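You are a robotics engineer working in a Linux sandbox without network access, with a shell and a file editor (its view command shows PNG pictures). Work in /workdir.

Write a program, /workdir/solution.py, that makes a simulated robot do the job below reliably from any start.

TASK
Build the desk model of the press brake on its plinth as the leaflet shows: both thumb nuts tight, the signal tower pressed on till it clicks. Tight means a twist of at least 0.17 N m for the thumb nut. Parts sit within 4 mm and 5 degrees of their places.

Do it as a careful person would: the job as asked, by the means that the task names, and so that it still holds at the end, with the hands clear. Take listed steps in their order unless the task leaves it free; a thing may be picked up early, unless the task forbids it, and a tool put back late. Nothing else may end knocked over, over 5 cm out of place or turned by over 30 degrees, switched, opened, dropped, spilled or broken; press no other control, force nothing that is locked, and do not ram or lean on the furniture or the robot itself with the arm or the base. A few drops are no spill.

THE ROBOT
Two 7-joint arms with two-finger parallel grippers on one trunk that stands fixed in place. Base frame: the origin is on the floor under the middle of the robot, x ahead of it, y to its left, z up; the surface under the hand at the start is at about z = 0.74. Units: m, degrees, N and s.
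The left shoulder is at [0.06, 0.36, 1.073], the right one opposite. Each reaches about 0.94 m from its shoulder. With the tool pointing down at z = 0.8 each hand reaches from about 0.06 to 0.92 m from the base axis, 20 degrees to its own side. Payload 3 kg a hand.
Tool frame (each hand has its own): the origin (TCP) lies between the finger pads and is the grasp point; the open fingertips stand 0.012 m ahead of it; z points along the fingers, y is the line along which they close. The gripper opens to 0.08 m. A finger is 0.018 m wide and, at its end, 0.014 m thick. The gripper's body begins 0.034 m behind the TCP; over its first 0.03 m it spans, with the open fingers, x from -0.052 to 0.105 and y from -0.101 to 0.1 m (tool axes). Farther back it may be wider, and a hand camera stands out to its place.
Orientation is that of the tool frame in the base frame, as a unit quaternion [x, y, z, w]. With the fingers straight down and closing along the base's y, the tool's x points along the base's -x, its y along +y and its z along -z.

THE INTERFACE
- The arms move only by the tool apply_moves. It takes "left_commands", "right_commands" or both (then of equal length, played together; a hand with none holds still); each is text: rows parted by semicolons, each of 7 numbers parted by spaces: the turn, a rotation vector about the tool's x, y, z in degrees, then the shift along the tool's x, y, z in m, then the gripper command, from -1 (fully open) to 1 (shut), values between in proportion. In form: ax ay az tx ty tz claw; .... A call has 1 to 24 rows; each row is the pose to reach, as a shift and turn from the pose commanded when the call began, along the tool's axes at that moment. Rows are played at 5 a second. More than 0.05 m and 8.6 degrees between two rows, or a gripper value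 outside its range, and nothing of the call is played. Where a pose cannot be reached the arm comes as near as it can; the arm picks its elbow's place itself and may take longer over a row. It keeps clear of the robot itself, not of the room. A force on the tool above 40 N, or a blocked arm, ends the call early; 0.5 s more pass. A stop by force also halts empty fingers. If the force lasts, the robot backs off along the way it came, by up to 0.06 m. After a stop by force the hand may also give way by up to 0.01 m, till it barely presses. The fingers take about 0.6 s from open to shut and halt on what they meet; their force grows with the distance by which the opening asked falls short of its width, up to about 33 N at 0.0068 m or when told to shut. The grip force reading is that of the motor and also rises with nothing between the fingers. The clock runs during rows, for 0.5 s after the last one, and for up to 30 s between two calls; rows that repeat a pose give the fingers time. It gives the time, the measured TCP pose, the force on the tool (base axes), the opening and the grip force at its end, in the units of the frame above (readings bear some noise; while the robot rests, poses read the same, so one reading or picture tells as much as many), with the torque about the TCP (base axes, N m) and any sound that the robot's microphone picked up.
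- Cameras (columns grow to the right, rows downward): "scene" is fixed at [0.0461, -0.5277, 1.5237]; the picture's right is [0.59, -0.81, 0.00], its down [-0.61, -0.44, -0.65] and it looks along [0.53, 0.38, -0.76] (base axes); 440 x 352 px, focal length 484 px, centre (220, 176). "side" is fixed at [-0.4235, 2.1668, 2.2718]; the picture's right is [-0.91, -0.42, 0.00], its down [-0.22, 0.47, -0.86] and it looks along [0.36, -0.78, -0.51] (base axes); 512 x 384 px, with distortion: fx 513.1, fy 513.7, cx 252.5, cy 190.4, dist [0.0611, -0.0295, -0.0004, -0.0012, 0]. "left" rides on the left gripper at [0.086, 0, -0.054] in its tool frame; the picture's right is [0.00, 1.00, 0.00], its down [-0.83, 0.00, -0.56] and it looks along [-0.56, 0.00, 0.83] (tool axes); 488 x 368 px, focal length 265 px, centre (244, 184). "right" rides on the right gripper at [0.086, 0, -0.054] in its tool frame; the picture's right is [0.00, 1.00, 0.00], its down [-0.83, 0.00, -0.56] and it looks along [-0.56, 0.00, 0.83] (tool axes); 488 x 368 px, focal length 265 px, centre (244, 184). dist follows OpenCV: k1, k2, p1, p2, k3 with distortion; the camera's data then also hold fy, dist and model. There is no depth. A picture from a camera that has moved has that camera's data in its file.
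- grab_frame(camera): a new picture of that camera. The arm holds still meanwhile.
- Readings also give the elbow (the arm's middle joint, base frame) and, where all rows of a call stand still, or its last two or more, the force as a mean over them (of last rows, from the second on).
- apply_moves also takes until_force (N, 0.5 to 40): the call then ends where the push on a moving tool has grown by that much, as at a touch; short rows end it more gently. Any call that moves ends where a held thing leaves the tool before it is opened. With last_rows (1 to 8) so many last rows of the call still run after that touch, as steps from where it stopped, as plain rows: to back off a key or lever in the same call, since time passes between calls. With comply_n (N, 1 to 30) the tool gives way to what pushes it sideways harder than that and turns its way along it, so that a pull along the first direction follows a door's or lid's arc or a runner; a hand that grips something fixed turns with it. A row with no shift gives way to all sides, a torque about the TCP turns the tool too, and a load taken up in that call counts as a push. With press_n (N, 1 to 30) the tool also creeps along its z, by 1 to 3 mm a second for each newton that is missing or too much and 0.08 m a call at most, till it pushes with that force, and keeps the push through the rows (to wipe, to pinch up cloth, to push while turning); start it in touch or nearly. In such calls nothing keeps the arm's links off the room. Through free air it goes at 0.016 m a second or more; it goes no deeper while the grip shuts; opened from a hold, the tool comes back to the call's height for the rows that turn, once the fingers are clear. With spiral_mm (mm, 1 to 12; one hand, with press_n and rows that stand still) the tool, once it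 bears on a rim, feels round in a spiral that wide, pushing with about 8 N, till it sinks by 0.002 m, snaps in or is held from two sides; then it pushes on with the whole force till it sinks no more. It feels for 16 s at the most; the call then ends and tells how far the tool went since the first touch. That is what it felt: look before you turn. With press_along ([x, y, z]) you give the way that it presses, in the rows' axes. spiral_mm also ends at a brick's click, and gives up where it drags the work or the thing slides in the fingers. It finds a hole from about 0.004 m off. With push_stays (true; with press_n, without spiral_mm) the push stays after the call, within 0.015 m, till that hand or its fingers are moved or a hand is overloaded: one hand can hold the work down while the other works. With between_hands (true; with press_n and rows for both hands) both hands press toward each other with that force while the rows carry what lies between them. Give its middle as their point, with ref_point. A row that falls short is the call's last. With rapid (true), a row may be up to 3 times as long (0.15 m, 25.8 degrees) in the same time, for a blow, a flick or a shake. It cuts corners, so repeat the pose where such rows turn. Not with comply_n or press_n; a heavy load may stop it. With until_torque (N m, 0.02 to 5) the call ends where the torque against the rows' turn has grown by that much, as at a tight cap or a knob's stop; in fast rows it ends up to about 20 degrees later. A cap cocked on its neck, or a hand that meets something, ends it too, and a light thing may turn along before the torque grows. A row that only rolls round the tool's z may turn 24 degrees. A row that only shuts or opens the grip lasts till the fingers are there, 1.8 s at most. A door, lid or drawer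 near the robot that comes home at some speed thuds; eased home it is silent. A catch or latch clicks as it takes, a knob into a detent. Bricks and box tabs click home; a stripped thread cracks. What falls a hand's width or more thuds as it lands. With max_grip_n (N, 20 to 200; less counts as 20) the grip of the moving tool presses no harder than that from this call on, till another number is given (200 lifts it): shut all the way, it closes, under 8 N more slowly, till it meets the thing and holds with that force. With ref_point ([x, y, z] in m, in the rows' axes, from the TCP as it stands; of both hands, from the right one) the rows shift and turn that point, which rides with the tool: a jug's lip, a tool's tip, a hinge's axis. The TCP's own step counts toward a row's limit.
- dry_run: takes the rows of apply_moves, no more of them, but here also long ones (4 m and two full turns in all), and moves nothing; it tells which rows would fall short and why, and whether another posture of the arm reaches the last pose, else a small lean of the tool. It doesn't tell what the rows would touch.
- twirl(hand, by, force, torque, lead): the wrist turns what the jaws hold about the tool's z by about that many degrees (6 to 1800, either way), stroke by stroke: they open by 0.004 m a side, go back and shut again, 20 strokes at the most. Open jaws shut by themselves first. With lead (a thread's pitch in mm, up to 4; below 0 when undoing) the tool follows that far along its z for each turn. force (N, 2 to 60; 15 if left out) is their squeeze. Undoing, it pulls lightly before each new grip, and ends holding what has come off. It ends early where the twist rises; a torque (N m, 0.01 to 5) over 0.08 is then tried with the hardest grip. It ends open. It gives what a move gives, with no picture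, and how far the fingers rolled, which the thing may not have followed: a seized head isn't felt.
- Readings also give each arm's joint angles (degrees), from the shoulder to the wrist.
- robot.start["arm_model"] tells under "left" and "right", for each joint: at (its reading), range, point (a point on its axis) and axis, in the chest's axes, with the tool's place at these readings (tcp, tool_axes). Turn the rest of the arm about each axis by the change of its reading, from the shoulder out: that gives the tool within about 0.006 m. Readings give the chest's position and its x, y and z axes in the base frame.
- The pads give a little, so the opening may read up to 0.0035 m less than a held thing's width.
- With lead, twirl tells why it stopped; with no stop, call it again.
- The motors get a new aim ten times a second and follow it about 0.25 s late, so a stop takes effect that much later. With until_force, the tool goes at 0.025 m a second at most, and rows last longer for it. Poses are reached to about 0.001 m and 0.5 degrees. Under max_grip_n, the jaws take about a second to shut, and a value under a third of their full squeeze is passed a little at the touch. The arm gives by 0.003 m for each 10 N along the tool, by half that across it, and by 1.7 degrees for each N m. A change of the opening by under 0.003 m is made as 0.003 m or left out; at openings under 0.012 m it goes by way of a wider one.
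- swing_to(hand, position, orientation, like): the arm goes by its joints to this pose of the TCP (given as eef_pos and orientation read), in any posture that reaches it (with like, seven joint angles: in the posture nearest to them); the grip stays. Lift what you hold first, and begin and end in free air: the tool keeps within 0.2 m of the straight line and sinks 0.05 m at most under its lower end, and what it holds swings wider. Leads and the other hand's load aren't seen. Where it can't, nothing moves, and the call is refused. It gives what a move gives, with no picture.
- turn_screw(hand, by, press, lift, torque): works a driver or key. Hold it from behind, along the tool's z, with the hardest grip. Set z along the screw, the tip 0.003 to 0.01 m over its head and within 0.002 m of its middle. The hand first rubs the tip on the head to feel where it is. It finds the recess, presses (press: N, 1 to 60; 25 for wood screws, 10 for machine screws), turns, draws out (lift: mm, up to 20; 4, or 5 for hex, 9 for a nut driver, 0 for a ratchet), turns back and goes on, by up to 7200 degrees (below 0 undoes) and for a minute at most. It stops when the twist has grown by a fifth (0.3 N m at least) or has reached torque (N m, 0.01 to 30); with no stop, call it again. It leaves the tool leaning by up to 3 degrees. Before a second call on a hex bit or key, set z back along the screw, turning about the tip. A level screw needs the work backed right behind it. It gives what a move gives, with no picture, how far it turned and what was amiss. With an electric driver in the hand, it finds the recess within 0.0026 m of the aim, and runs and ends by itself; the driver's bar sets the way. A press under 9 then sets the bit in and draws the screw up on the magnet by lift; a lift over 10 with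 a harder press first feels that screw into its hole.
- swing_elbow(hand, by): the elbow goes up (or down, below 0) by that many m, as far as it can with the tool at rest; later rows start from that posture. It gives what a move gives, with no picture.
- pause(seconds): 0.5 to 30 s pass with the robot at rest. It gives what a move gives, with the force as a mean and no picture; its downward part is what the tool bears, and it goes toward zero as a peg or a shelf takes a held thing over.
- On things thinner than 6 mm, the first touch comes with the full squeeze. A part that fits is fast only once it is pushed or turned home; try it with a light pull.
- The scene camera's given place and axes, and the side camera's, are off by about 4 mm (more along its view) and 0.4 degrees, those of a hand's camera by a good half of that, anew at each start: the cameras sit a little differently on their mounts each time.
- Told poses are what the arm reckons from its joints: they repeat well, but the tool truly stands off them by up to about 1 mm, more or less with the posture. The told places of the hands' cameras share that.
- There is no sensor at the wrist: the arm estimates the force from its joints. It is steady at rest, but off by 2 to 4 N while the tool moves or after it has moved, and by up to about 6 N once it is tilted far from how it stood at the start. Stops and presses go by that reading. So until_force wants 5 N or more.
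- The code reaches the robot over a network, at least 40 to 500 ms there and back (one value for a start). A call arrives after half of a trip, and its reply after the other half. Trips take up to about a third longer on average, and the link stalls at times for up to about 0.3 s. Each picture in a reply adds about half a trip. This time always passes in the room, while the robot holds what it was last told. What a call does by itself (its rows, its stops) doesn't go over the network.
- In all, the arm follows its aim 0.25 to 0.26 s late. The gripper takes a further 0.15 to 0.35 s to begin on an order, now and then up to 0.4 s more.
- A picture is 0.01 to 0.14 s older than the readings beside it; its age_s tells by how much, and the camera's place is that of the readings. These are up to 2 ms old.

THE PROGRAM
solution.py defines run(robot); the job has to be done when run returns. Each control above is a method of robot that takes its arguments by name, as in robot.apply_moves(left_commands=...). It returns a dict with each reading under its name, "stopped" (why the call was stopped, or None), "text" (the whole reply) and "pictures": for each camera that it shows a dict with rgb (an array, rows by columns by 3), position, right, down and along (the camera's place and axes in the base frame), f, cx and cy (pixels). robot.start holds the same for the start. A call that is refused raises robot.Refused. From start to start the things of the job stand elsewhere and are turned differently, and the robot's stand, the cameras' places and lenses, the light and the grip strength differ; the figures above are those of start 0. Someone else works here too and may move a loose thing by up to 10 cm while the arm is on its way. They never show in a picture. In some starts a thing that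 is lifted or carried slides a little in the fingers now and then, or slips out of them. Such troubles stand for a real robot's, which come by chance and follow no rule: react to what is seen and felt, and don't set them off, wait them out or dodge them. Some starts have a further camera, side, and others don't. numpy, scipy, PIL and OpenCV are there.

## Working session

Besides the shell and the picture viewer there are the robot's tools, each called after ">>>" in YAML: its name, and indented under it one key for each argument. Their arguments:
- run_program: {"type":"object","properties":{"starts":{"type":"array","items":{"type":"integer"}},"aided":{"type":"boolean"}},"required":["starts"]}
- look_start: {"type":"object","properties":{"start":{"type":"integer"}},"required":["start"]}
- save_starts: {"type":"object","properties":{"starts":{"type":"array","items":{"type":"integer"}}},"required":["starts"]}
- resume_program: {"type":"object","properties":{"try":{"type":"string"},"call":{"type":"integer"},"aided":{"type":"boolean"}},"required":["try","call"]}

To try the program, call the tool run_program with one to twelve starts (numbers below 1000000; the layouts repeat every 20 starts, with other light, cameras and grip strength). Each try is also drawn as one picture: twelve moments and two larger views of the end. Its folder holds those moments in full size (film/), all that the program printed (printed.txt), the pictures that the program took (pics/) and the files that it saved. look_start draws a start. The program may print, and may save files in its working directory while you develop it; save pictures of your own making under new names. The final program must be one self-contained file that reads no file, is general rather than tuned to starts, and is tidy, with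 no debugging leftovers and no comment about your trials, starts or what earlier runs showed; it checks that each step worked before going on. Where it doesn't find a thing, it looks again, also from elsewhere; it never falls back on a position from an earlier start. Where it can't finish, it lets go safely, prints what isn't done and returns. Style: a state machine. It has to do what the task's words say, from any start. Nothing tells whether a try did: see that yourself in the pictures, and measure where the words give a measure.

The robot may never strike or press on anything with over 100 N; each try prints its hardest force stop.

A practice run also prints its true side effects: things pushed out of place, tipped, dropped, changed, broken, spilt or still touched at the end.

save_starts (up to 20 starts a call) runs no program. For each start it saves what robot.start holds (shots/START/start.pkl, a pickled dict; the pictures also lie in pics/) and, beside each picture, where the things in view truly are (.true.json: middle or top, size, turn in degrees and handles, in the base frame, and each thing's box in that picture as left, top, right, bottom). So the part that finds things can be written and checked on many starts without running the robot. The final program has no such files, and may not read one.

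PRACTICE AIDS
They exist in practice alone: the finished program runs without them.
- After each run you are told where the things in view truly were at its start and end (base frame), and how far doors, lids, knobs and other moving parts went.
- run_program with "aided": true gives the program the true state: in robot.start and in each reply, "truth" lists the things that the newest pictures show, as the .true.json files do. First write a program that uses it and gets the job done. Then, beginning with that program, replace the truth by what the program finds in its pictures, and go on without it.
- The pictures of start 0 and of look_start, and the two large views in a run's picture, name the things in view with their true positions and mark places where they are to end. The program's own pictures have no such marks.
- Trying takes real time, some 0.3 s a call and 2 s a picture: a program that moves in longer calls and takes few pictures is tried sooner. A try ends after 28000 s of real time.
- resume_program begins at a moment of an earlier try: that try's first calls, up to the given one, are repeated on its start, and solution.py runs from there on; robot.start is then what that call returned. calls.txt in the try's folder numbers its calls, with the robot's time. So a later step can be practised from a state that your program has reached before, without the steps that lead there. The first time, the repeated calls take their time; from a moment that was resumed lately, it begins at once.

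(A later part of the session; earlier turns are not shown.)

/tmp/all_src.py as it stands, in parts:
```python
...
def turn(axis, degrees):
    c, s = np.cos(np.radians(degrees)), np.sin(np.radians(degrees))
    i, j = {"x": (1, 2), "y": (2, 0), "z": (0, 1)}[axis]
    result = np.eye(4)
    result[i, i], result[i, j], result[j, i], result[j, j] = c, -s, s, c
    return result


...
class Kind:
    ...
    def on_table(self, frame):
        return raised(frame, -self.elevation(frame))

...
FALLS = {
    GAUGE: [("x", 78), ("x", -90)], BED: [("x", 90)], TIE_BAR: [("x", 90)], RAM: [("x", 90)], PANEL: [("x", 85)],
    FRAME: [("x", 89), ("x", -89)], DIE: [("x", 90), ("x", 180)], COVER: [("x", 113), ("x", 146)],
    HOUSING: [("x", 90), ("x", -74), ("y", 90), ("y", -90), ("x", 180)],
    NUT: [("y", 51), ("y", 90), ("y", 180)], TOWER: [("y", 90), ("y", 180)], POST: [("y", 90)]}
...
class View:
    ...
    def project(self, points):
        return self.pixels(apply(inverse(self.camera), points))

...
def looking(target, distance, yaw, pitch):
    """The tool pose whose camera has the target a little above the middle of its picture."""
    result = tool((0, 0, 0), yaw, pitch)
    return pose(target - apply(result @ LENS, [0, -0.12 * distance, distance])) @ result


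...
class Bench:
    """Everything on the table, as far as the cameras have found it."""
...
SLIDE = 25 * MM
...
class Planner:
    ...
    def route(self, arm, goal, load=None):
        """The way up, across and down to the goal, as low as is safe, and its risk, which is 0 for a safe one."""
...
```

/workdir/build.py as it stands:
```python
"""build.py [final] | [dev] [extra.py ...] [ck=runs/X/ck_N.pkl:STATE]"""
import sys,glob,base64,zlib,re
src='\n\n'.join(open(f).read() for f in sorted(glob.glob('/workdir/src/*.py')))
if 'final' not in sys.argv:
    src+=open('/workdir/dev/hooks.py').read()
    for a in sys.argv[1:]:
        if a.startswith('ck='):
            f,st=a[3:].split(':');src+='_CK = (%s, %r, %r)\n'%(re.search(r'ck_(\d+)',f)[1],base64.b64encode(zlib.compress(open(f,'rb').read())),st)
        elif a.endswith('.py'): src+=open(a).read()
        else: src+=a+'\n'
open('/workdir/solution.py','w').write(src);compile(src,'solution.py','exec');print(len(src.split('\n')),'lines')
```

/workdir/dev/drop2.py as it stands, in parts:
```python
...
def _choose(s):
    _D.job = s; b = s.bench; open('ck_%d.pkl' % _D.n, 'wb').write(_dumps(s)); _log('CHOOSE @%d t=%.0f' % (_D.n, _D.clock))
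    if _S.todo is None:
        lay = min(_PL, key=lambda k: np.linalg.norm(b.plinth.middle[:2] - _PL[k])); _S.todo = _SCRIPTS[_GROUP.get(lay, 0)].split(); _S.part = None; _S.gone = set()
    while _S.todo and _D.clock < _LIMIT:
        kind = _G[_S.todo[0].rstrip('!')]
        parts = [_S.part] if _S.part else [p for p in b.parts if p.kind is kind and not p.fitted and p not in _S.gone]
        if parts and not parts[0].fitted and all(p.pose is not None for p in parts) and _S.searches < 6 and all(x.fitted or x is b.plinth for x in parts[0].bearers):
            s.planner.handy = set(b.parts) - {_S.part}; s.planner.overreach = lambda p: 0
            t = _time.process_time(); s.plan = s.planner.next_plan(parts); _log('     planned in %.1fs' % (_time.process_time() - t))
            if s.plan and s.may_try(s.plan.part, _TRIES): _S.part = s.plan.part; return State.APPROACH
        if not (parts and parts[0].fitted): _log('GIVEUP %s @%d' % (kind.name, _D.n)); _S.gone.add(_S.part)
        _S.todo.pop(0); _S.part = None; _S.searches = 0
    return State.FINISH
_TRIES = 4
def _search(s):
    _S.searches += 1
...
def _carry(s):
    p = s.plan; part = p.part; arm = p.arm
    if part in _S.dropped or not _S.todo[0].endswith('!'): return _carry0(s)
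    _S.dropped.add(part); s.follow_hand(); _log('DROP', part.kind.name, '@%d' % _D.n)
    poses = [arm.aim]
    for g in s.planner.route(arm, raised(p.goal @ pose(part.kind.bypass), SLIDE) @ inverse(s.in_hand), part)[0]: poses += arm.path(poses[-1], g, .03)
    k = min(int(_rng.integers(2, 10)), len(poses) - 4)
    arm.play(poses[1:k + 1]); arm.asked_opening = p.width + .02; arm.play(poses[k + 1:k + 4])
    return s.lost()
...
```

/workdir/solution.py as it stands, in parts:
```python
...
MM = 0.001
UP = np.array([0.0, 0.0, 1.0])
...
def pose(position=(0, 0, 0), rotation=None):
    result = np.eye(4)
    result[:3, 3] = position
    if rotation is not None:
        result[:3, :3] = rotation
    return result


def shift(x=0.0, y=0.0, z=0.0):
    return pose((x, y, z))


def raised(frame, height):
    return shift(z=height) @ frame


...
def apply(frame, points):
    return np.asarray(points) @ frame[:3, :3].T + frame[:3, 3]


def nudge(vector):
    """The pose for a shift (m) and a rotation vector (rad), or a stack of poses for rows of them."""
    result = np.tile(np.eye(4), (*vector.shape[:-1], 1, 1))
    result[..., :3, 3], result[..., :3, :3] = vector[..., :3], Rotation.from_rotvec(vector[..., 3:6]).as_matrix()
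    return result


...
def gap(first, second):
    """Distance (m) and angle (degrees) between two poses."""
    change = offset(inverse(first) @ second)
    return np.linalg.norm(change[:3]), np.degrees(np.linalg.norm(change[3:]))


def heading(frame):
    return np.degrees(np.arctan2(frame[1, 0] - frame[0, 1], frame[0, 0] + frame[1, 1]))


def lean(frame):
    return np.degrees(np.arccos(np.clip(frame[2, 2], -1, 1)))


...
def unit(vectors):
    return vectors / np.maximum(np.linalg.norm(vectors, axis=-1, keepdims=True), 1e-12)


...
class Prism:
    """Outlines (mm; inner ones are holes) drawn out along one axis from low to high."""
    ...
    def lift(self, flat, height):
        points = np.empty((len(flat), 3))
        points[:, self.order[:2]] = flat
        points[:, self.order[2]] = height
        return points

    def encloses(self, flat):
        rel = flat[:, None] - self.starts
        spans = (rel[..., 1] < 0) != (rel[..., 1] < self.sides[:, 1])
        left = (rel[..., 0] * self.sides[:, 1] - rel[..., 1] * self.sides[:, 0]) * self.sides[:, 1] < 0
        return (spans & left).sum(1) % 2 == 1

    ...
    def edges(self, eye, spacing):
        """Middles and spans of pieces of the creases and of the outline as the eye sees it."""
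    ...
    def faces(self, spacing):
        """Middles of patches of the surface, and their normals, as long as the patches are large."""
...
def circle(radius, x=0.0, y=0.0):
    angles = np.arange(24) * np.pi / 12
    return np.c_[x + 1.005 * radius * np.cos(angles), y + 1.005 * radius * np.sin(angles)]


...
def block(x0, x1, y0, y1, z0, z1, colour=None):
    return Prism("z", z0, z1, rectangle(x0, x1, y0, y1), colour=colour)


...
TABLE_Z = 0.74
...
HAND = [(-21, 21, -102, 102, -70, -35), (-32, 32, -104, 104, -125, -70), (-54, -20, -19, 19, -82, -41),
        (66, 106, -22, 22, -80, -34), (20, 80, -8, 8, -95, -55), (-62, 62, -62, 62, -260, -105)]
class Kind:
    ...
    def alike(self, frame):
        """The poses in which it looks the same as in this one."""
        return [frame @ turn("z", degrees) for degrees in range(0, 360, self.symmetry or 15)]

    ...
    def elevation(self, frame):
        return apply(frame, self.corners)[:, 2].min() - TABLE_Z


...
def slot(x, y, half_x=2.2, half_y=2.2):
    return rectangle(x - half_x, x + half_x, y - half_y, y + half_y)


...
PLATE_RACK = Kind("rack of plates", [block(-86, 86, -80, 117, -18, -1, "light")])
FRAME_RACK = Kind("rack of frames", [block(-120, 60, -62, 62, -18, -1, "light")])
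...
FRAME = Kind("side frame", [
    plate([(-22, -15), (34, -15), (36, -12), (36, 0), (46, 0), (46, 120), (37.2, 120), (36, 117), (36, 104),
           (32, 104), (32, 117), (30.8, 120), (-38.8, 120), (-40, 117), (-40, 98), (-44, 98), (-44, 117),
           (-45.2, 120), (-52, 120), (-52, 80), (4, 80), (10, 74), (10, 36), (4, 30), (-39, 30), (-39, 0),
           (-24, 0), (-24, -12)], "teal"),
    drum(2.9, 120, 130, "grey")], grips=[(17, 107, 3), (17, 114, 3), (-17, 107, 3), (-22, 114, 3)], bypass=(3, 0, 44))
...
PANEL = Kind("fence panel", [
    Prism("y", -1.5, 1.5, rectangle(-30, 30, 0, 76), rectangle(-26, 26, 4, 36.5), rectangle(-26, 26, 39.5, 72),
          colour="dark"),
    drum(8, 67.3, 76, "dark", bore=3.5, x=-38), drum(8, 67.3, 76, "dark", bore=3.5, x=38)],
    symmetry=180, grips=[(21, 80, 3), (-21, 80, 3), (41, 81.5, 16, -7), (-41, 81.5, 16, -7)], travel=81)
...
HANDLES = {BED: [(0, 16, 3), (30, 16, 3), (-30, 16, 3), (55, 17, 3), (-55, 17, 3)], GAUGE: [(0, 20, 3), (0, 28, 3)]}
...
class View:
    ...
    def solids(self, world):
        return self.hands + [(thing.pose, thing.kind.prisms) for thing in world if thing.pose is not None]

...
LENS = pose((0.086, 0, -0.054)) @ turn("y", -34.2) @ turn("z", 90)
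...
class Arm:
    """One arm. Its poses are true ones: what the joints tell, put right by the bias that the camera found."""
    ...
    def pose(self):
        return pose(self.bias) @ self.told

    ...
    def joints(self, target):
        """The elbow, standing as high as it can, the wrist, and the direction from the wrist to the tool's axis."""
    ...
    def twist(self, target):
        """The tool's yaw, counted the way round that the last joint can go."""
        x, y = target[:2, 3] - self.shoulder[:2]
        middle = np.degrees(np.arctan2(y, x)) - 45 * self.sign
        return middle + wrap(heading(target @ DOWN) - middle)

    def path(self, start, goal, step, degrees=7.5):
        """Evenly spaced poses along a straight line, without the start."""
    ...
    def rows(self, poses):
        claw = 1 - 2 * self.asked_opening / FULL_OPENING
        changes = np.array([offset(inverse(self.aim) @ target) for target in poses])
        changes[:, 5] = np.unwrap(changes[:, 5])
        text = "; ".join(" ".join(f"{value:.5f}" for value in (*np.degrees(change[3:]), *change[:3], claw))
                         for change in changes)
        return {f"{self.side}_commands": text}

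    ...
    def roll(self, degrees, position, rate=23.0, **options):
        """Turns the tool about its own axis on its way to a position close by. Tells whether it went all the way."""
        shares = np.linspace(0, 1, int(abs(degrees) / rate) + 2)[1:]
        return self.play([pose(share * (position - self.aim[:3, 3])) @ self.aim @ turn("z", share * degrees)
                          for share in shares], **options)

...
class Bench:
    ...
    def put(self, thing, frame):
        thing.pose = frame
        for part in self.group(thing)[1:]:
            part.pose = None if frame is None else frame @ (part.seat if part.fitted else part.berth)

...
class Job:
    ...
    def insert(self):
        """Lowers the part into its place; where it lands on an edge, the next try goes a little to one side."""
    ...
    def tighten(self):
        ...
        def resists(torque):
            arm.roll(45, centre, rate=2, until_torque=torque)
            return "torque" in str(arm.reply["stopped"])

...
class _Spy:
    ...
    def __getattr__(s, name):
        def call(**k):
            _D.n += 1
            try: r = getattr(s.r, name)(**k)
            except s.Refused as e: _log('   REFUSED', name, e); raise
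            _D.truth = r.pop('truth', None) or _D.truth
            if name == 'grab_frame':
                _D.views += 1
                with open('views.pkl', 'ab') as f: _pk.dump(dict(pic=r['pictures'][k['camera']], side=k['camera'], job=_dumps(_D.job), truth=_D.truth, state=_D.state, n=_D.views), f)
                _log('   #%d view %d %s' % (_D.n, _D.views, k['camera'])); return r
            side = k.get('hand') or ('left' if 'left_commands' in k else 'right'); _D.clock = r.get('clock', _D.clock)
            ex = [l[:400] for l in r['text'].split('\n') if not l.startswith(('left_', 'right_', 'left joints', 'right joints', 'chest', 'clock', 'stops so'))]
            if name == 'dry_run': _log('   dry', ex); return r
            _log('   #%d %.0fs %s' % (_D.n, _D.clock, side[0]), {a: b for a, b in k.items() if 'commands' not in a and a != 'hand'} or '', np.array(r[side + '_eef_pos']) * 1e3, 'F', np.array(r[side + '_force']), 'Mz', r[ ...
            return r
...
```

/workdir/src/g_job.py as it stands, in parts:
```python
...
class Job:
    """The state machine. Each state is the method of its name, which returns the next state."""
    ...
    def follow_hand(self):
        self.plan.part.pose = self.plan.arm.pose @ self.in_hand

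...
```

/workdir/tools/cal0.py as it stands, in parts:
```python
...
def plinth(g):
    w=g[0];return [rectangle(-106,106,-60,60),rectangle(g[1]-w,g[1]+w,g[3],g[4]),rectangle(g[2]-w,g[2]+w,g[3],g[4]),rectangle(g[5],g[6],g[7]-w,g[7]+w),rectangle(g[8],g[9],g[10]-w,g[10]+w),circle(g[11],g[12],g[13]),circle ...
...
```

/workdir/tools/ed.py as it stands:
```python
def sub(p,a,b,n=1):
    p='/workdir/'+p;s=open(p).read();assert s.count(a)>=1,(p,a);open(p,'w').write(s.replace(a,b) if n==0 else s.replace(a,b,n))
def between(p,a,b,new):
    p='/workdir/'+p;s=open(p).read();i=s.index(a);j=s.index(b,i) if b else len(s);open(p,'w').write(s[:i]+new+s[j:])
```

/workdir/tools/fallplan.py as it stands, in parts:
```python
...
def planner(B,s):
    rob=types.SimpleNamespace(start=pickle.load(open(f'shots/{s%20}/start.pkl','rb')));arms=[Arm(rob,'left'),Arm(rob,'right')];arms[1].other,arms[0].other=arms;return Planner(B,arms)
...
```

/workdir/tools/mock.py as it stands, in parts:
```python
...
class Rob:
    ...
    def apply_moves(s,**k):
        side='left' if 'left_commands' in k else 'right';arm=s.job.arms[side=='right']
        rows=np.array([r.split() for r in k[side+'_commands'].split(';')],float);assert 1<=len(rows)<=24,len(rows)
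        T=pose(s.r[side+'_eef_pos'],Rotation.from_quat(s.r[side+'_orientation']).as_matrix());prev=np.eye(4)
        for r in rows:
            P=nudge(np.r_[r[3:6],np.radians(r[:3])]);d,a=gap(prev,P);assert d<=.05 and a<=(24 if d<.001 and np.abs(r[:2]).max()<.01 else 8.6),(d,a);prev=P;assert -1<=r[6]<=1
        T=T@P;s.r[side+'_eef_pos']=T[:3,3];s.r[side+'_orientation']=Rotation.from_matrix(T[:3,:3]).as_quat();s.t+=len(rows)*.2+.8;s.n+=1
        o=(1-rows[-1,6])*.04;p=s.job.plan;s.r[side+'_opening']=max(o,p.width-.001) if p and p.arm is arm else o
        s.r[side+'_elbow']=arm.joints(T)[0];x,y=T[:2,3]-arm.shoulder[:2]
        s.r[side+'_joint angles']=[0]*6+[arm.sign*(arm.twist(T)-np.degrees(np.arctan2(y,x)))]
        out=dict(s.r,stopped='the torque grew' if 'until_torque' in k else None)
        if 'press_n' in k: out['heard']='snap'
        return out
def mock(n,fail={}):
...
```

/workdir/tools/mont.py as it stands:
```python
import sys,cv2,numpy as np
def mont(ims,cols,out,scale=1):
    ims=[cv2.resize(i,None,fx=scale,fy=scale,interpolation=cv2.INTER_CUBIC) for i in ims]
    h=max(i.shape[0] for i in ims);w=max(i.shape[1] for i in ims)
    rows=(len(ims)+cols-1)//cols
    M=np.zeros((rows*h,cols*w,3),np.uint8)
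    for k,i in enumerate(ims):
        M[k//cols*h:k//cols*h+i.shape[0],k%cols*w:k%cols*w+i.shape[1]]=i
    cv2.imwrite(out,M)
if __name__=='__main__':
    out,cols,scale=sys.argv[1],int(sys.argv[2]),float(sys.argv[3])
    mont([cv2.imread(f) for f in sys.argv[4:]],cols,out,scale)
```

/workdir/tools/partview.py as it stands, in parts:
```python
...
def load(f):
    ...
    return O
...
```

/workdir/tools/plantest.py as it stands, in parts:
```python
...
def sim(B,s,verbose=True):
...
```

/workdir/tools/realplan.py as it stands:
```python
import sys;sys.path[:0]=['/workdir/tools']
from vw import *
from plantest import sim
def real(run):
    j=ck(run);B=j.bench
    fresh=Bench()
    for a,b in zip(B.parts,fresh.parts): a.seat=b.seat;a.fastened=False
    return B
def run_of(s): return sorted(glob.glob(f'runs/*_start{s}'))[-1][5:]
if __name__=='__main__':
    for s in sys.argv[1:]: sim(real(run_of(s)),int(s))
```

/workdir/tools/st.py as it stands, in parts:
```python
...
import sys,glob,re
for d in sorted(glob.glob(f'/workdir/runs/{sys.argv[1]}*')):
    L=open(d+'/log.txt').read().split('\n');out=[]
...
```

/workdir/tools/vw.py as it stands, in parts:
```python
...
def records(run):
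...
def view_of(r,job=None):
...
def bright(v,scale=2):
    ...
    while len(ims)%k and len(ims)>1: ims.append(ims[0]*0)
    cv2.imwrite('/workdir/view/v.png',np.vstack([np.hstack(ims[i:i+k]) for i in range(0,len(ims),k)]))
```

```bash
cd /workdir && cat > tools/sim.py <<'E'
"""stand-in for the simulator: ideal arms, a plain renderer and falling bodies.  sim.py START[:seed] ... runs solution.py"""
import sys,os,time,runpy;sys.path[:0]=['/workdir/tools']
os.environ['OMP_NUM_THREADS']=os.environ['OPENBLAS_NUM_THREADS']='1'
from realplan import *
from scipy import ndimage
cv2.setNumThreads(1)
RGB=dict(wood=(190,156,114),light=(215,217,217),grey=(140,142,142),dark=(48,49,49),teal=(45,90,98),green=(60,150,70),red=(210,90,30),yellow=(220,180,40),cream=(215,208,178))
def solid_rack(k,slots): return [Prism('z',-18,-1,k.prisms[0].loops[0]/MM,*slots,colour='light')]
DRAW={PLATE_RACK:solid_rack(PLATE_RACK,[slot(0,-50,21),slot(0,0,41),slot(0,50,75),slot(0,100,47)]),FRAME_RACK:solid_rack(FRAME_RACK,[slot(-96,0,half_y=31),slot(-46,0,half_y=31),slot(0,0,half_y=31),circle(5.6,42,32),circle(5.6,42,-32)])}
def render(cam,solids,table,rng,f=265.,S=2):
    W,H=488*S,368*S;u,v=np.meshgrid(np.float32((np.arange(W)+.5)/S-244)/f,np.float32((np.arange(H)+.5)/S-184)/f)
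    z=np.full((H,W),9,np.float32);im=np.full((H,W,3),90,np.uint8);ci=inverse(cam);L=ci[:3,:3]@unit(np.array([-.4,.25,.9]))
    def face(loops,col):
        P=loops[0]
        n=np.cross(P-P[0],np.roll(P,-1,0)-P[0]).sum(0);n=unit(n);d=n@P[0]
        if d>0:n,d=-n,-d
        if P[:,2].max()<.01:return
        if P[:,2].min()<.01:
            Q=[]
            for a,b in zip(P,np.roll(P,-1,0)):
                if a[2]>=.01:Q.append(a)
                if (a[2]>=.01)!=(b[2]>=.01):Q.append(a+(b-a)*(.01-a[2])/(b[2]-a[2]))
            loops=[np.array(Q)]
        U=[(l[:,:2]/l[:,2:]*f+(244,184))*S-.5 for l in loops]
        a=np.clip(np.floor(U[0].min(0)),0,(W,H)).astype(int);b=np.clip(np.ceil(U[0].max(0))+1,0,(W,H)).astype(int)
        if (b<=a).any():return
        m=np.zeros((b-a)[::-1],np.uint8);cv2.fillPoly(m,[np.round((x-a)*16).astype(np.int32) for x in U],1,shift=4);s=np.s_[a[1]:b[1],a[0]:b[0]]
        dep=np.clip(d/(n[0]*u[s]+n[1]*v[s]+n[2]-1e-12),P[:,2].min(),P[:,2].max());m=(m>0)&(dep<z[s]);z[s][m]=dep[m];im[s][m]=np.array(col)*(.72+.3*(n@L))
    (x0,y0),(x1,y1)=table
    face([apply(ci,[(x0,y0,TABLE_Z),(x1,y0,TABLE_Z),(x1,y1,TABLE_Z),(x0,y1,TABLE_Z)])],RGB['wood'])
    for T,prisms in solids:
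        M=ci@T
        for p in prisms:
            col=RGB.get(p.colour,(110,111,111));lo=[apply(M,p.lift(l,p.low)) for l in p.loops];hi=[apply(M,p.lift(l,p.high)) for l in p.loops]
            c=np.vstack([lo[0],hi[0]])
            if any((s*c[:,i]*f>c[:,2]*w).all() for i,w in((0,244),(1,184)) for s in(1,-1)):continue
            face(lo,col);face(hi,col)
            for A,B in zip(lo,hi):
                for i in range(len(A)):face([np.array([A[i-1],A[i],B[i],B[i-1]])],col)
    im=cv2.GaussianBlur(cv2.resize(im,(488,368),interpolation=cv2.INTER_AREA).astype(np.float32),(0,0),.6)
    return np.clip(im+rng.normal(0,1.5,im.shape),0,255).astype(np.uint8)
_SDF={}
def sdf(kind):
    if kind not in _SDF:
        h=.001 if kind.size<.3 else .004;lo=kind.corners.min(0)-4*h;n=(np.ptp(kind.corners,axis=0)/h+9).astype(int);ax=[lo[i]+h*np.arange(n[i]) for i in range(3)];D=np.full(n,1.,np.float32)
        for p in kind.prisms:
            a,b,c=p.order;F=np.stack(np.meshgrid(ax[a],ax[b],indexing='ij'),-1).reshape(-1,2);rel=F[:,None]-p.starts
            t=np.clip((rel*p.sides).sum(2)/(p.sides**2).sum(1),0,1);d2=(np.linalg.norm(rel-t[...,None]*p.sides,axis=2).min(1)*np.where(p.encloses(F),-1,1)).reshape(n[a],n[b])
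            D=np.minimum(D,np.maximum(d2[:,:,None],np.maximum(p.low-ax[c],ax[c]-p.high)).transpose(np.argsort(p.order)))
        G=unit(np.stack(np.gradient(D),-1));pts=np.vstack([kind.corners]+[p.edges(np.ones(3),.002 if kind.size<.3 else .006)[0] for p in kind.prisms]+([p.faces(.004)[0] for p in kind.prisms] if not kind.turns else []))
        _SDF[kind]=lo,h,n,D,G,pts
    return _SDF[kind]
def inside(kind,P):
    lo,h,n,D,G,_=sdf(kind);I=np.round((P-lo)/h).astype(int);k=np.flatnonzero(((I>=0)&(I<n)).all(1));I=I[k];g=G[tuple(I.T)];d=D[tuple(I.T)]+((P[k]-lo-I*h)*g).sum(1);m=d<0
    return k[m],-d[m],g[m]
def fall(part,world,v=(0,0,0),w=(0,0,0),T=2.):
    k=part.kind;A=np.linalg.norm(k.normals,axis=1);com=A@k.patches/A.sum();r=k.patches-com;I=(np.eye(3)*(A@(r**2).sum(1))-(r*A[:,None]).T@r)/A.sum();Ii=inverse(I)
    pts=sdf(k)[5]-com;R=part.pose[:3,:3].copy();x=apply(part.pose,com);v=np.array(v,float);w=np.array(w,float);t=0;still=0
    others=[(o,apply(o.pose,sdf(o.kind)[5])) for o in world if o is not part and o.pose is not None];others=[(o,c,c.min(0),c.max(0)) for o,c in others]
    while t<T and still<.12:
        sp=np.linalg.norm(v)+np.linalg.norm(w)*k.size/2;dt=min(.004,.0007/(sp+1e-6));t+=dt;still=still+dt if sp<.012 else 0
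        v[2]-=9.81*dt;P=pts@R.T+x;lo,hi=P.min(0),P.max(0);m=P[:,2]<TABLE_Z;C=[(P[m],TABLE_Z-P[m,2],np.tile(UP,(m.sum(),1)))]
        for o,c,a,b in others:
            if (a>hi).any() or (b<lo).any():continue
            i,d,g=inside(o.kind,(P-o.pose[:3,3])@o.pose[:3,:3]);C.append((P[i],d,g@o.pose[:3,:3].T))
            i,d,g=inside(k,(c-x)@R+com);C.append((c[i],d,-g@R.T))
        p,d,n=(np.concatenate(z) for z in zip(*C))
        if len(d):
            sel=[d.argmax()];F=np.c_[p,n*.01];dist=np.linalg.norm(F-F[sel[0]],axis=1)
            while len(sel)<8 and dist.max()>.003: sel.append(dist.argmax());dist=np.minimum(dist,np.linalg.norm(F-F[sel[-1]],axis=1))
            r,d,n=p[sel]-x,d[sel],n[sel];t1=unit(np.cross(n,(.31,.57,.76)));B=np.stack([n,t1,np.cross(n,t1)],1);J=np.concatenate([B,np.cross(r[:,None],B)],2).reshape(-1,6)
            Mi=np.eye(6);Mi[3:,3:]=R@Ii@R.T;K=J@Mi@J.T;b=J@np.r_[v,w];b[::3]-=np.minimum(np.maximum(d-.0003,0)*30,.03);lam=np.zeros(len(b));st=1/(np.linalg.eigvalsh(K)[-1]+1e-9);y=lam
            for it in range(30):
                l=(y-st*(K@y+b)).reshape(-1,3);l[:,0]=np.maximum(l[:,0],0);l[:,1:]*=np.minimum(1,.6*l[:,:1]/(np.hypot(l[:,1:2],l[:,2:])+1e-12));l=l.ravel();y=l+.7*(l-lam);lam=l
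            dv=Mi@J.T@lam;v+=dv[:3];w=(w+dv[3:])*(1-4*dt)
        x=x+v*dt;R=cv2.Rodrigues(w*dt)[0]@R
    part.pose=pose(x-R@com,R)
def pinched(part,T,opening):
    P=apply(inverse(T)@part.pose,np.vstack([sdf(part.kind)[5],part.kind.patches]));P=P[(np.abs(P[:,0])<.009)&(np.abs(P[:,1])<opening/2+.002)&(P[:,2]<.012)&(P[:,2]>-.012)]
    return (P[:,1].min(),P[:,1].max()) if len(P) else None
class Sim:
    class Refused(Exception): pass
    def __init__(s,n,seed=0):
        s.start=pickle.load(open(f'/workdir/shots/{n%20}/start.pkl','rb'));s.r={k:v for k,v in s.start.items() if k.startswith(('left','right'))};s.r['clock']=0
        s.B=real(run_of(n));s.held={};s.rng=np.random.default_rng(seed);s.arms={k:Arm(s,k) for k in('left','right')};s.slip=0
    def tool(s,side): return pose(s.r[side+'_eef_pos'],Rotation.from_quat(s.r[side+'_orientation']).as_matrix())
    def reply(s,**k): return {**s.r,'stopped':None,'text':'',**k}
    def swing_elbow(s,**k): return s.reply()
    def picture(s,side):
        cam=s.tool(side)@LENS;solids=[(t.pose,DRAW.get(t.kind,t.kind.prisms)) for t in s.B.things if t.pose is not None]
        for k in s.arms:
            o=np.array([(0,12),(14,12),(14,-5),(26,-26),(26,-40),(10,-40),(10,-6),(0,-6)])+(s.r[k+'_opening']/2/MM,0)
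            solids.append((s.tool(k),[Prism('x',-9,9,o*(i,1),colour='dark') for i in(1,-1)]+[block(*b) for b in HAND if k!=side]))
        return dict(rgb=render(cam,solids,s.B.table,s.rng),position=cam[:3,3],right=cam[:3,0],down=cam[:3,1],along=cam[:3,2],f=265.,cx=244.,cy=184.)
    def grab_frame(s,camera):
        inv={v:k for k,v in NAMES.items()}
        return s.reply(pictures={camera:s.picture(camera)},truth=[dict(name=inv.get(t.kind,t.kind.name),centre=t.middle,yaw=heading(t.pose)-90*(t.kind in(FRAME,PANEL)),tilt=round(lean(t.pose))) for t in s.B.things if t.pose is not None])
    def free(s,side,v):
        part=s.held.pop(side)[0];B=s.B
        if any(h[0] is part for h in s.held.values()):return
        for twin in B.parts:
            if twin.kind is part.kind:
                for seat in part.kind.alike(twin.seat):
                    d,a=gap(B.plinth.pose@seat,part.pose)
                    if d<.004 and a<9: twin.seat=part.seat;part.seat=seat;part.pose=B.plinth.pose@seat;part.fitted=True;return
        part.pose=raised(part.pose,max(0,-part.kind.elevation(part.pose)));fall(part,B.things,v,s.rng.normal(0,1,3)*min(1,np.linalg.norm(v)*20))
    def apply_moves(s,**k):
        side='left' if 'left_commands' in k else 'right';arm=s.arms[side];stopped='the torque grew' if 'until_torque' in k else None
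        rows=np.array([r.split() for r in k[side+'_commands'].split(';')],float);assert 1<=len(rows)<=24,len(rows)
        T0=last=s.tool(side)
        for r in rows:
            T=T0@nudge(np.r_[r[3:6],np.radians(r[:3])]);d,a=gap(last,T);assert d<=.05 and a<=(24 if d<.001 and np.abs(r[:2]).max()<.01 else 8.6),(d,a);assert -1<=r[6]<=1
            o=(1-r[6])*.04;now=s.r[side+'_opening'];v=(T-last)[:3,3]*5;s.r['clock']+=.2
            if side in s.held and o>now+.001: s.free(side,v)
            elif side in s.held and not s.held[side][0].fitted and s.rng.random()<s.slip*d: s.free(side,v);stopped='the held thing left the tool'
            elif side not in s.held and o<now-1e-4:
                for p in s.B.parts:
                    if p.pose is not None and np.linalg.norm(p.middle-T[:3,3])<.12 and (y:=pinched(p,T,now)) and y[1]-y[0]>o:
                        if not p.fitted: p.pose=pose(-T[:3,1]*sum(y)/2)@p.pose
                        s.held[side]=p,inverse(T)@p.pose,y[1]-y[0]-.001;p.rack=None;break
            if side in s.held:
                p,rel,o=s.held[side]
                if not p.fitted:p.pose=T@rel
                elif p.kind in HANDLES:s.B.put(s.B.plinth,shift(*v[:2]/5)@s.B.plinth.pose)
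            s.r[side+'_opening']=o;last=T
            if stopped:break
        s.r[side+'_eef_pos']=T[:3,3];s.r[side+'_orientation']=Rotation.from_matrix(T[:3,:3]).as_quat();s.r['clock']+=.8
        s.r[side+'_elbow']=arm.joints(T)[0];x,y=T[:2,3]-arm.shoulder[:2];s.r[side+'_joint angles']=[0]*6+[arm.sign*(arm.twist(T)-np.degrees(np.arctan2(y,x)))]
        return s.reply(stopped=stopped,text=stopped or '',**({'heard':'snap'} if 'press_n' in k else {}))
if __name__=='__main__':
    for a in sys.argv[1:]:
        n,seed,slip=(a.split(':')+[0,0])[:3];os.chdir('/workdir');r=Sim(int(n),int(seed));r.slip=float(slip);d=f'/workdir/runs/sim_s{n}_{seed}';os.system(f'rm -rf {d};mkdir {d}');os.chdir(d);t=time.time()
        runpy.run_path('/workdir/solution.py')['run'](r);print(a,'unfitted:',[p.kind.name for p in r.B.parts if not p.fitted],'clock %.0f cpu %.0f'%(r.r['clock'],time.time()-t),flush=True)
E
python - <<'E'
import sys;sys.path.insert(0,'tools')
from ed import *
sub('dev/drop2.py',"; s.planner.overreach = lambda p: 0","")
sub('dev/drop2.py',"_TRIES = 4","_TRIES = 4\nPlanner.overreach = lambda s, p: 0")
E
python build.py dev/drop2.py; (timeout 560 python tools/sim.py 160 2>&1 | tail -8) & timeout 560 python tools/sim.py 164 2>&1 | tail -8; wait; python tools/st.py sim_
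```

```text
1906 lines
Not done: back gauge, bed, die, side frame, side frame, ram, tie bar, drive housing, drive housing, top cover, thumb nut, thumb nut, fence post, fence post, signal tower, fence panel
160 unfitted: ['back gauge', 'bed', 'die', 'side frame', 'side frame', 'ram', 'tie bar', 'drive housing', 'drive housing', 'top cover', 'thumb nut', 'thumb nut', 'fence post', 'fence post', 'signal tower', 'fence panel'] clock 588 cpu 165
Not done: back gauge, bed, die, side frame, side frame, ram, tie bar, drive housing, drive housing, top cover, thumb nut, thumb nut, signal tower, fence panel
164 unfitted: ['back gauge', 'bed', 'die', 'side frame', 'side frame', 'ram', 'tie bar', 'drive housing', 'drive housing', 'top cover', 'thumb nut', 'thumb nut', 'signal tower', 'fence panel'] clock 635 cpu 165
sim_s160_0 SURVEY CHOOSE, gauge:l GRASP DROP SEARCH SEARCH SEARCH CHOOSE, HAND_OVER-gauge:r/33 GRASP SEARCH CHOOSE, HAND_OVER-gauge:l/32 GRASP SEARCH CHOOSE GIVEUP, bed:l GRASP DROP SEARCH SEARCH SEARCH CHOOSE, HAND_OVER-bed:r/24 GRASP SEARCH CHOOSE GIVEUP, frame:r GRASP DROP SEARCH SEARCH CHOOSE GIVEUP, frame:r GRASP DROP SEARCH SEARCH CHOOSE, HAND_OVER-frame:r/8 GRASP SEARCH CHOOSE, HAND_OVER-frame:r/18 GRASP SEARCH CHOOSE, HAND_OVER-frame:r/18 GRASP SEARCH CHOOSE GIVEUP, post:r GRASP DROP SEARCH SEARCH CHOOSE GIVEUP FINISH 
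sim_s164_0 SURVEY CHOOSE, frame:r GRASP DROP SEARCH SEARCH CHOOSE, HAND_OVER-frame:r/16 GRASP SEARCH CHOOSE, HAND_OVER-frame:r/16 GRASP SEARCH CHOOSE, HAND_OVER-frame:r/16 GRASP SEARCH CHOOSE GIVEUP, frame:r GRASP DROP SEARCH SEARCH SEARCH CHOOSE, HAND_OVER-frame:r/39 GRASP SEARCH CHOOSE, HAND_OVER-frame:r/31 GRASP SEARCH CHOOSE, HAND_OVER-frame:r/31 GRASP CHOOSE GIVEUP, post:r GRASP DROP SEARCH SEARCH CHOOSE, HAND_OVER-post:r/21 GRASP CARRY HAND_OVER CARRY AIM INSERT RELEASE INSPECT CHOOSE, post:r GRASP DROP SEARCH SEARCH CHOOSE, HAND_OVER-post:r GRASP CARRY HAND_OVER CARRY AIM INSERT RELEASE INSPECT CHOOSE, panel:r GRASP DROP SEARCH SEARCH CHOOSE GIVEUP GIVEUP FINISH 
```

```bash
cd /workdir && cat > tools/cases.py <<'E'
"""falls of every carried part in every layout, by the stand-in's physics"""
import sys;sys.path[:0]=['/workdir/tools']
from sim import *
import data as D
LAY={0:160,1:161,2:162,3:143,4:164,5:145,6:166,7:147,8:148,9:169,10:170,11:171,12:152,13:173,14:154,15:155,16:176,17:177,18:138,19:179}
def snap(B): return dict(table=B.table,things=[(t.pose,t.fitted,t.rack is not None,t.seat) for t in B.things])
def load(c):
    B=Bench();B.table=c['table']
    for t,(p,f,r,s) in zip(B.things,c['things']): t.pose,t.fitted,t.seat=p,f,s;t.rack=t.rack if r else None;t.fastened=f
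    return B,B.things[c['i']]
def cases(): return [c for f in sorted(glob.glob('/workdir/dev/cases_*.pkl')) for c in pickle.load(open(f,'rb'))]
def thumb(B,part,txt='',extra=()):
    cam=looking(part.middle,.16+part.kind.size*.6,np.degrees(np.arctan2(*(B.plinth.middle-part.middle)[1::-1]))+50,10)@LENS
    im=np.ascontiguousarray(render(cam,[(t.pose,DRAW.get(t.kind,t.kind.prisms)) for t in B.things if t.pose is not None]+list(extra),B.table,np.random.default_rng())[45:255,130:358,::-1]);cv2.putText(im,txt,(3,14),0,.45,(255,0,0),1);return im
def sheet(ims,k=7):
    ims=list(ims)
    while len(ims)%k: ims.append(ims[0]*0)
    cv2.imwrite('/workdir/view/v.png',np.vstack([np.hstack(ims[i:i+k]) for i in range(0,len(ims),k)]))
if __name__=='__main__':
    import mock
    out=[];rng=np.random.default_rng(int(sys.argv[1]));c0=Job.carry
    def carry(s):
        p=s.plan;part,arm,B=p.part,p.arm,s.bench;s.follow_hand();poses=[raised(arm.aim,-.02),arm.aim]
        for g in s.planner.route(arm,raised(p.goal@pose(part.kind.bypass),SLIDE)@inverse(s.in_hand),part)[0]: poses+=arm.path(poses[-1],g,.03)
        k=min(int(rng.integers(0,11)),len(poses)-2);part.pose=poses[k]@s.in_hand;at=poses[min(k+2,len(poses)-1)]
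        fall(part,B.things,(poses[k+1]-poses[k])[:3,3]*5*(k>0),rng.normal(0,1,3));out.append(dict(snap(B),i=B.things.index(part),lay=lay,tool=at,side=arm.side,believed=part.kind.on_table(at@s.in_hand)))
        return c0(s)
    Job.carry=carry
    for lay in range(int(sys.argv[1]),20,2): mock.mock(LAY[lay])
    pickle.dump(out,open(f'dev/cases_{sys.argv[1]}.pkl','wb'))
E
(timeout 570 python tools/cases.py 0 2>&1 | grep -v built| cut -c1-200 | tail -12) & timeout 570 python tools/cases.py 1 2>&1 | grep -v built | cut -c1-200| tail -12; wait
```

```text
160 sim 942 calls 329 cpu 21 []
162 sim 905 calls 321 cpu 21 []
164 sim 902 calls 325 cpu 21 []
166 sim 887 calls 319 cpu 18 []
148 sim 937 calls 335 cpu 29 [('run', 'fence post', 1.5), ('carry', 'fence post', 1.5)]
170 sim 856 calls 306 cpu 17 []
152 sim 877 calls 314 cpu 18 []
154 sim 1010 calls 357 cpu 33 [('run', 'fence post', 1.1), ('carry', 'fence post', 1.1)]
176 sim 855 calls 310 cpu 16 []
138 sim 859 calls 306 cpu 18 []
161 sim 880 calls 312 cpu 18 []
143 sim 1008 calls 353 cpu 32 []
145 sim 931 calls 328 cpu 22 []
147 sim 1042 calls 362 cpu 30 []
169 sim 911 calls 326 cpu 22 []
171 sim 957 calls 334 cpu 21 []
173 sim 896 calls 319 cpu 20 []
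155 sim 917 calls 328 cpu 20 []
177 sim 988 calls 350 cpu 24 []
179 sim 895 calls 318 cpu 17 []
```

```bash
cd /workdir && cat > /tmp/c1.py <<'E'
import sys;sys.path[:0]=['/workdir/tools']
from cases import *
C=cases();T={};ims=[]
for n,c in enumerate(C):
    B,p=load(c);k=p.kind;e=k.elevation(p.pose);up=p.pose[2,:3]
    att=min([np.degrees(np.arccos(np.clip(up@a[2,:3],-1,1))) for f in FALLS[k] for a in k.alike(turn(*f))])
    cl='upright' if lean(p.pose)<25 else ('table' if e<.003 else 'board' if e<.021 else 'high') if att<8 else 'askew'
    T.setdefault(k.name,Counter())[cl]+=1
    if cl in('askew','high'): ims.append((B,p,'%d %.0f'%(n,lean(p.pose))))
for k,v in T.items(): print(k,dict(v))
print(len(C),len(ims));sheet(thumb(*a) for a in ims[::2][:35])
E
python /tmp/c1.py
```

```text
back gauge {'board': 3, 'askew': 15, 'table': 2}
bed {'board': 8, 'upright': 3, 'askew': 9}
drive housing {'askew': 6, 'table': 35, 'upright': 10, 'board': 1}
die {'upright': 17, 'table': 4, 'askew': 1}
side frame {'askew': 31, 'board': 6, 'upright': 2, 'table': 1}
ram {'upright': 3, 'askew': 16, 'table': 1}
tie bar {'board': 16, 'upright': 3, 'askew': 1}
top cover {'upright': 20}
thumb nut {'upright': 33, 'table': 13, 'askew': 1}
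fence post {'table': 18, 'board': 12, 'askew': 9, 'upright': 1}
signal tower {'upright': 8, 'table': 14}
fence panel {'board': 17, 'askew': 3}
343 92
```

View /workdir/view/v.png

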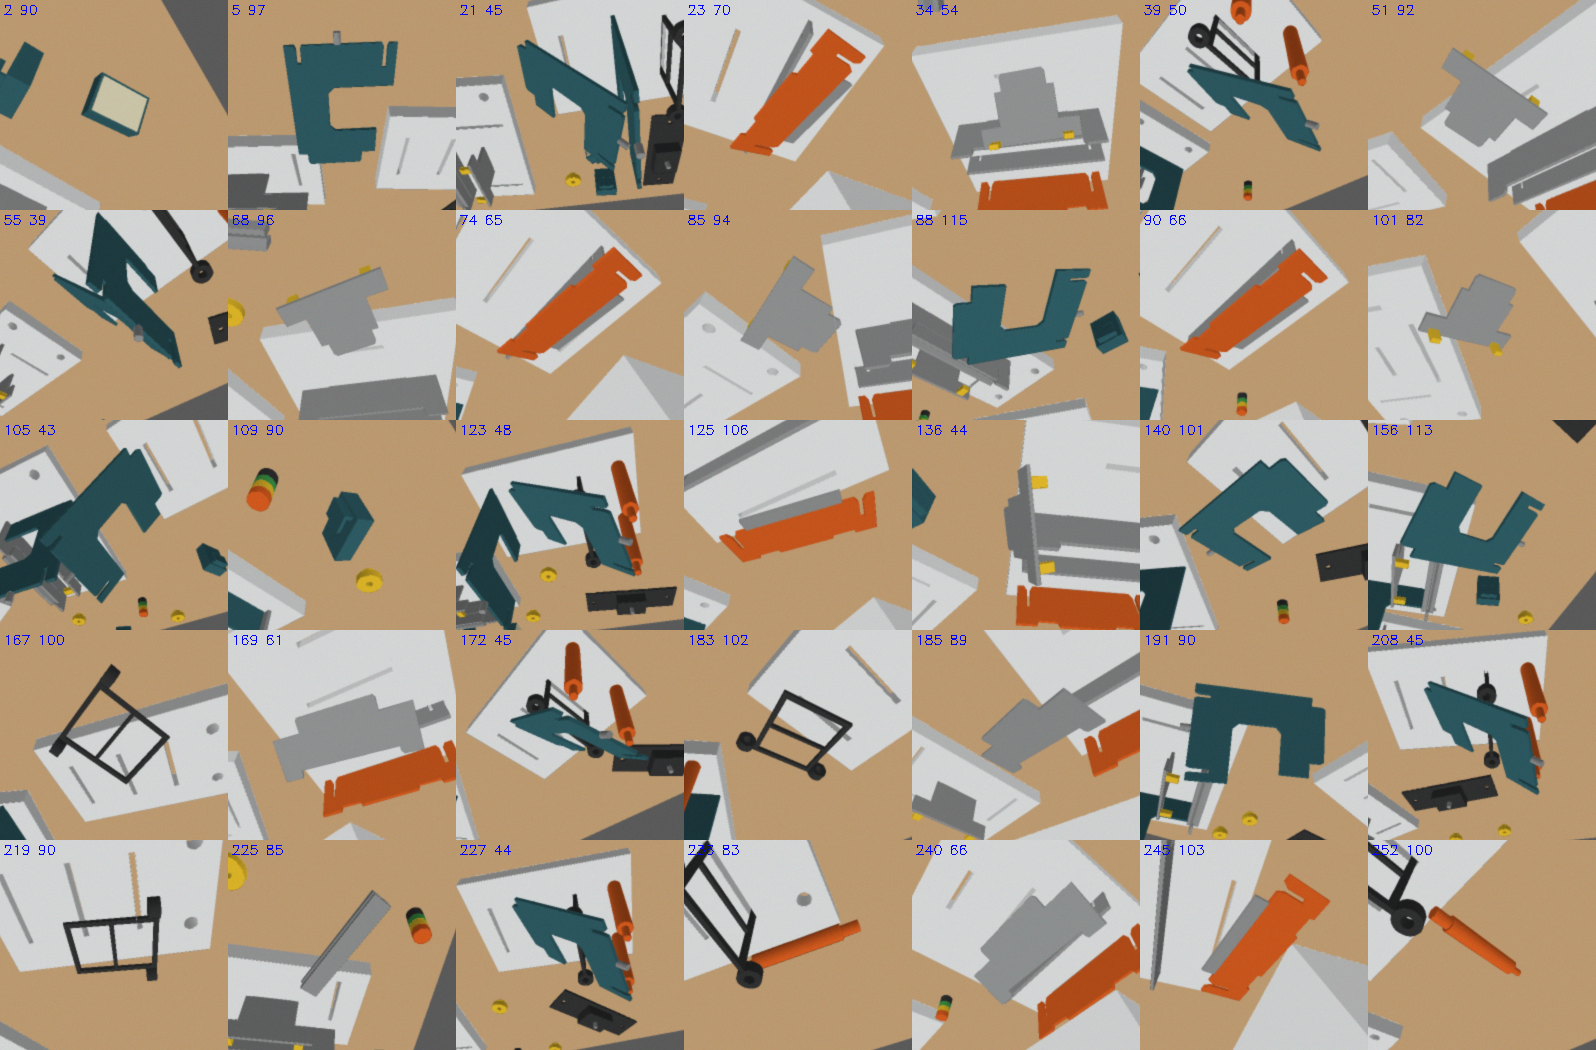

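```bash
cd /workdir && cp -r src /tmp/src019 && cat > /tmp/c2.py <<'E'
import sys;sys.path[:0]=['/workdir/tools']
from vw import *
ims=[]
R=records('018_start125');H=[n for n,r in R.items() if r['state']=='hand_over']
for n in H[:4]:
    v=view_of(R[n]);c=(v.project(v.hands[1][0][:3,3])*4).astype(int);im=np.pad(bright(v,4),((200,200),(200,200),(0,0)));ims.append(im[c[1]:c[1]+400,c[0]:c[0]+400])
R=records('017_start128');S=[n for n,r in R.items() if r['state']=='search'];print(S)
for n in S[:2]: ims.append(cv2.resize(bright(view_of(R[n]),1),(400,400)))
R=records('019_start149');A=[n for n,r in R.items() if r['state']=='aim'][1::2]
for n in (A[1],A[-1]):
    v=view_of(R[n]);c=(v.project(v.hands[1][0][:3,3])*6).astype(int);im=np.pad(bright(v,6),((200,200),(200,200),(0,0)));ims.append(im[c[1]:c[1]+400,c[0]:c[0]+400])
cv2.imwrite('view/v.png',np.vstack([np.hstack(ims[:4]),np.hstack(ims[4:])]))
E
python /tmp/c2.py
```

```text
[25, 26, 28, 29, 31, 32, 33, 34, 35, 36, 37, 38, 39, 40, 41, 42, 43, 44, 45, 46, 47, 48, 49, 50, 51, 52, 53, 54, 55, 56]Traceback (most recent call last):
  File "/tmp/c2.py", line 12, in <module>
    cv2.imwrite('view/v.png',np.vstack([np.hstack(ims[:4]),np.hstack(ims[4:])]))
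                                        ~~~~~~~~~^^^^^^^^^
    return _nx.concatenate(arrs, 1, dtype=dtype, casting=casting)
           ~~~~~~~~~~~~~~~^^^^^^^^^^^^^^^^^^^^^^^^^^^^^^^^^^^^^^^
ValueError: all the input array dimensions except for the concatenation axis must match exactly, but along dimension 0, the array at index 0 has size 400 and the array at index 2 has size 342
```

View /workdir/view/v.png

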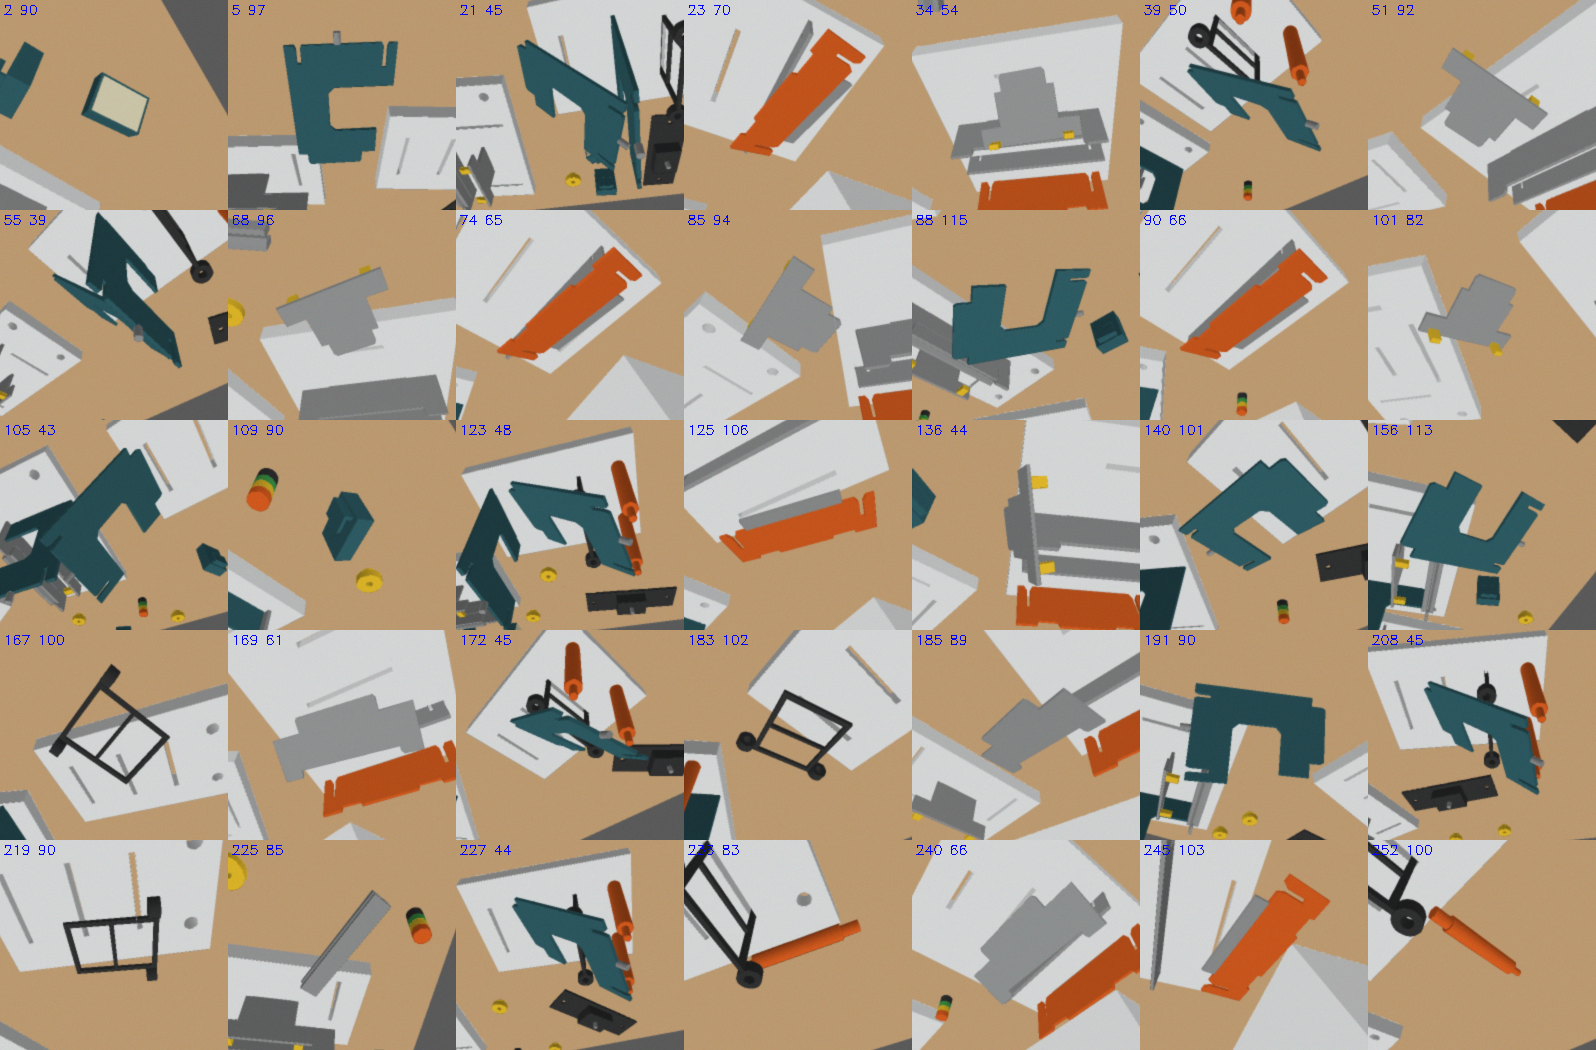

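```bash
cd /workdir && sed -i 's/((200,200),(200,200),(0,0))/((200,900),(200,900),(0,0))/g; s/for n in S\[:2\]/for n in S[1:3]/' /tmp/c2.py && python /tmp/c2.py >/dev/null && echo ok
```

```text
ok
```

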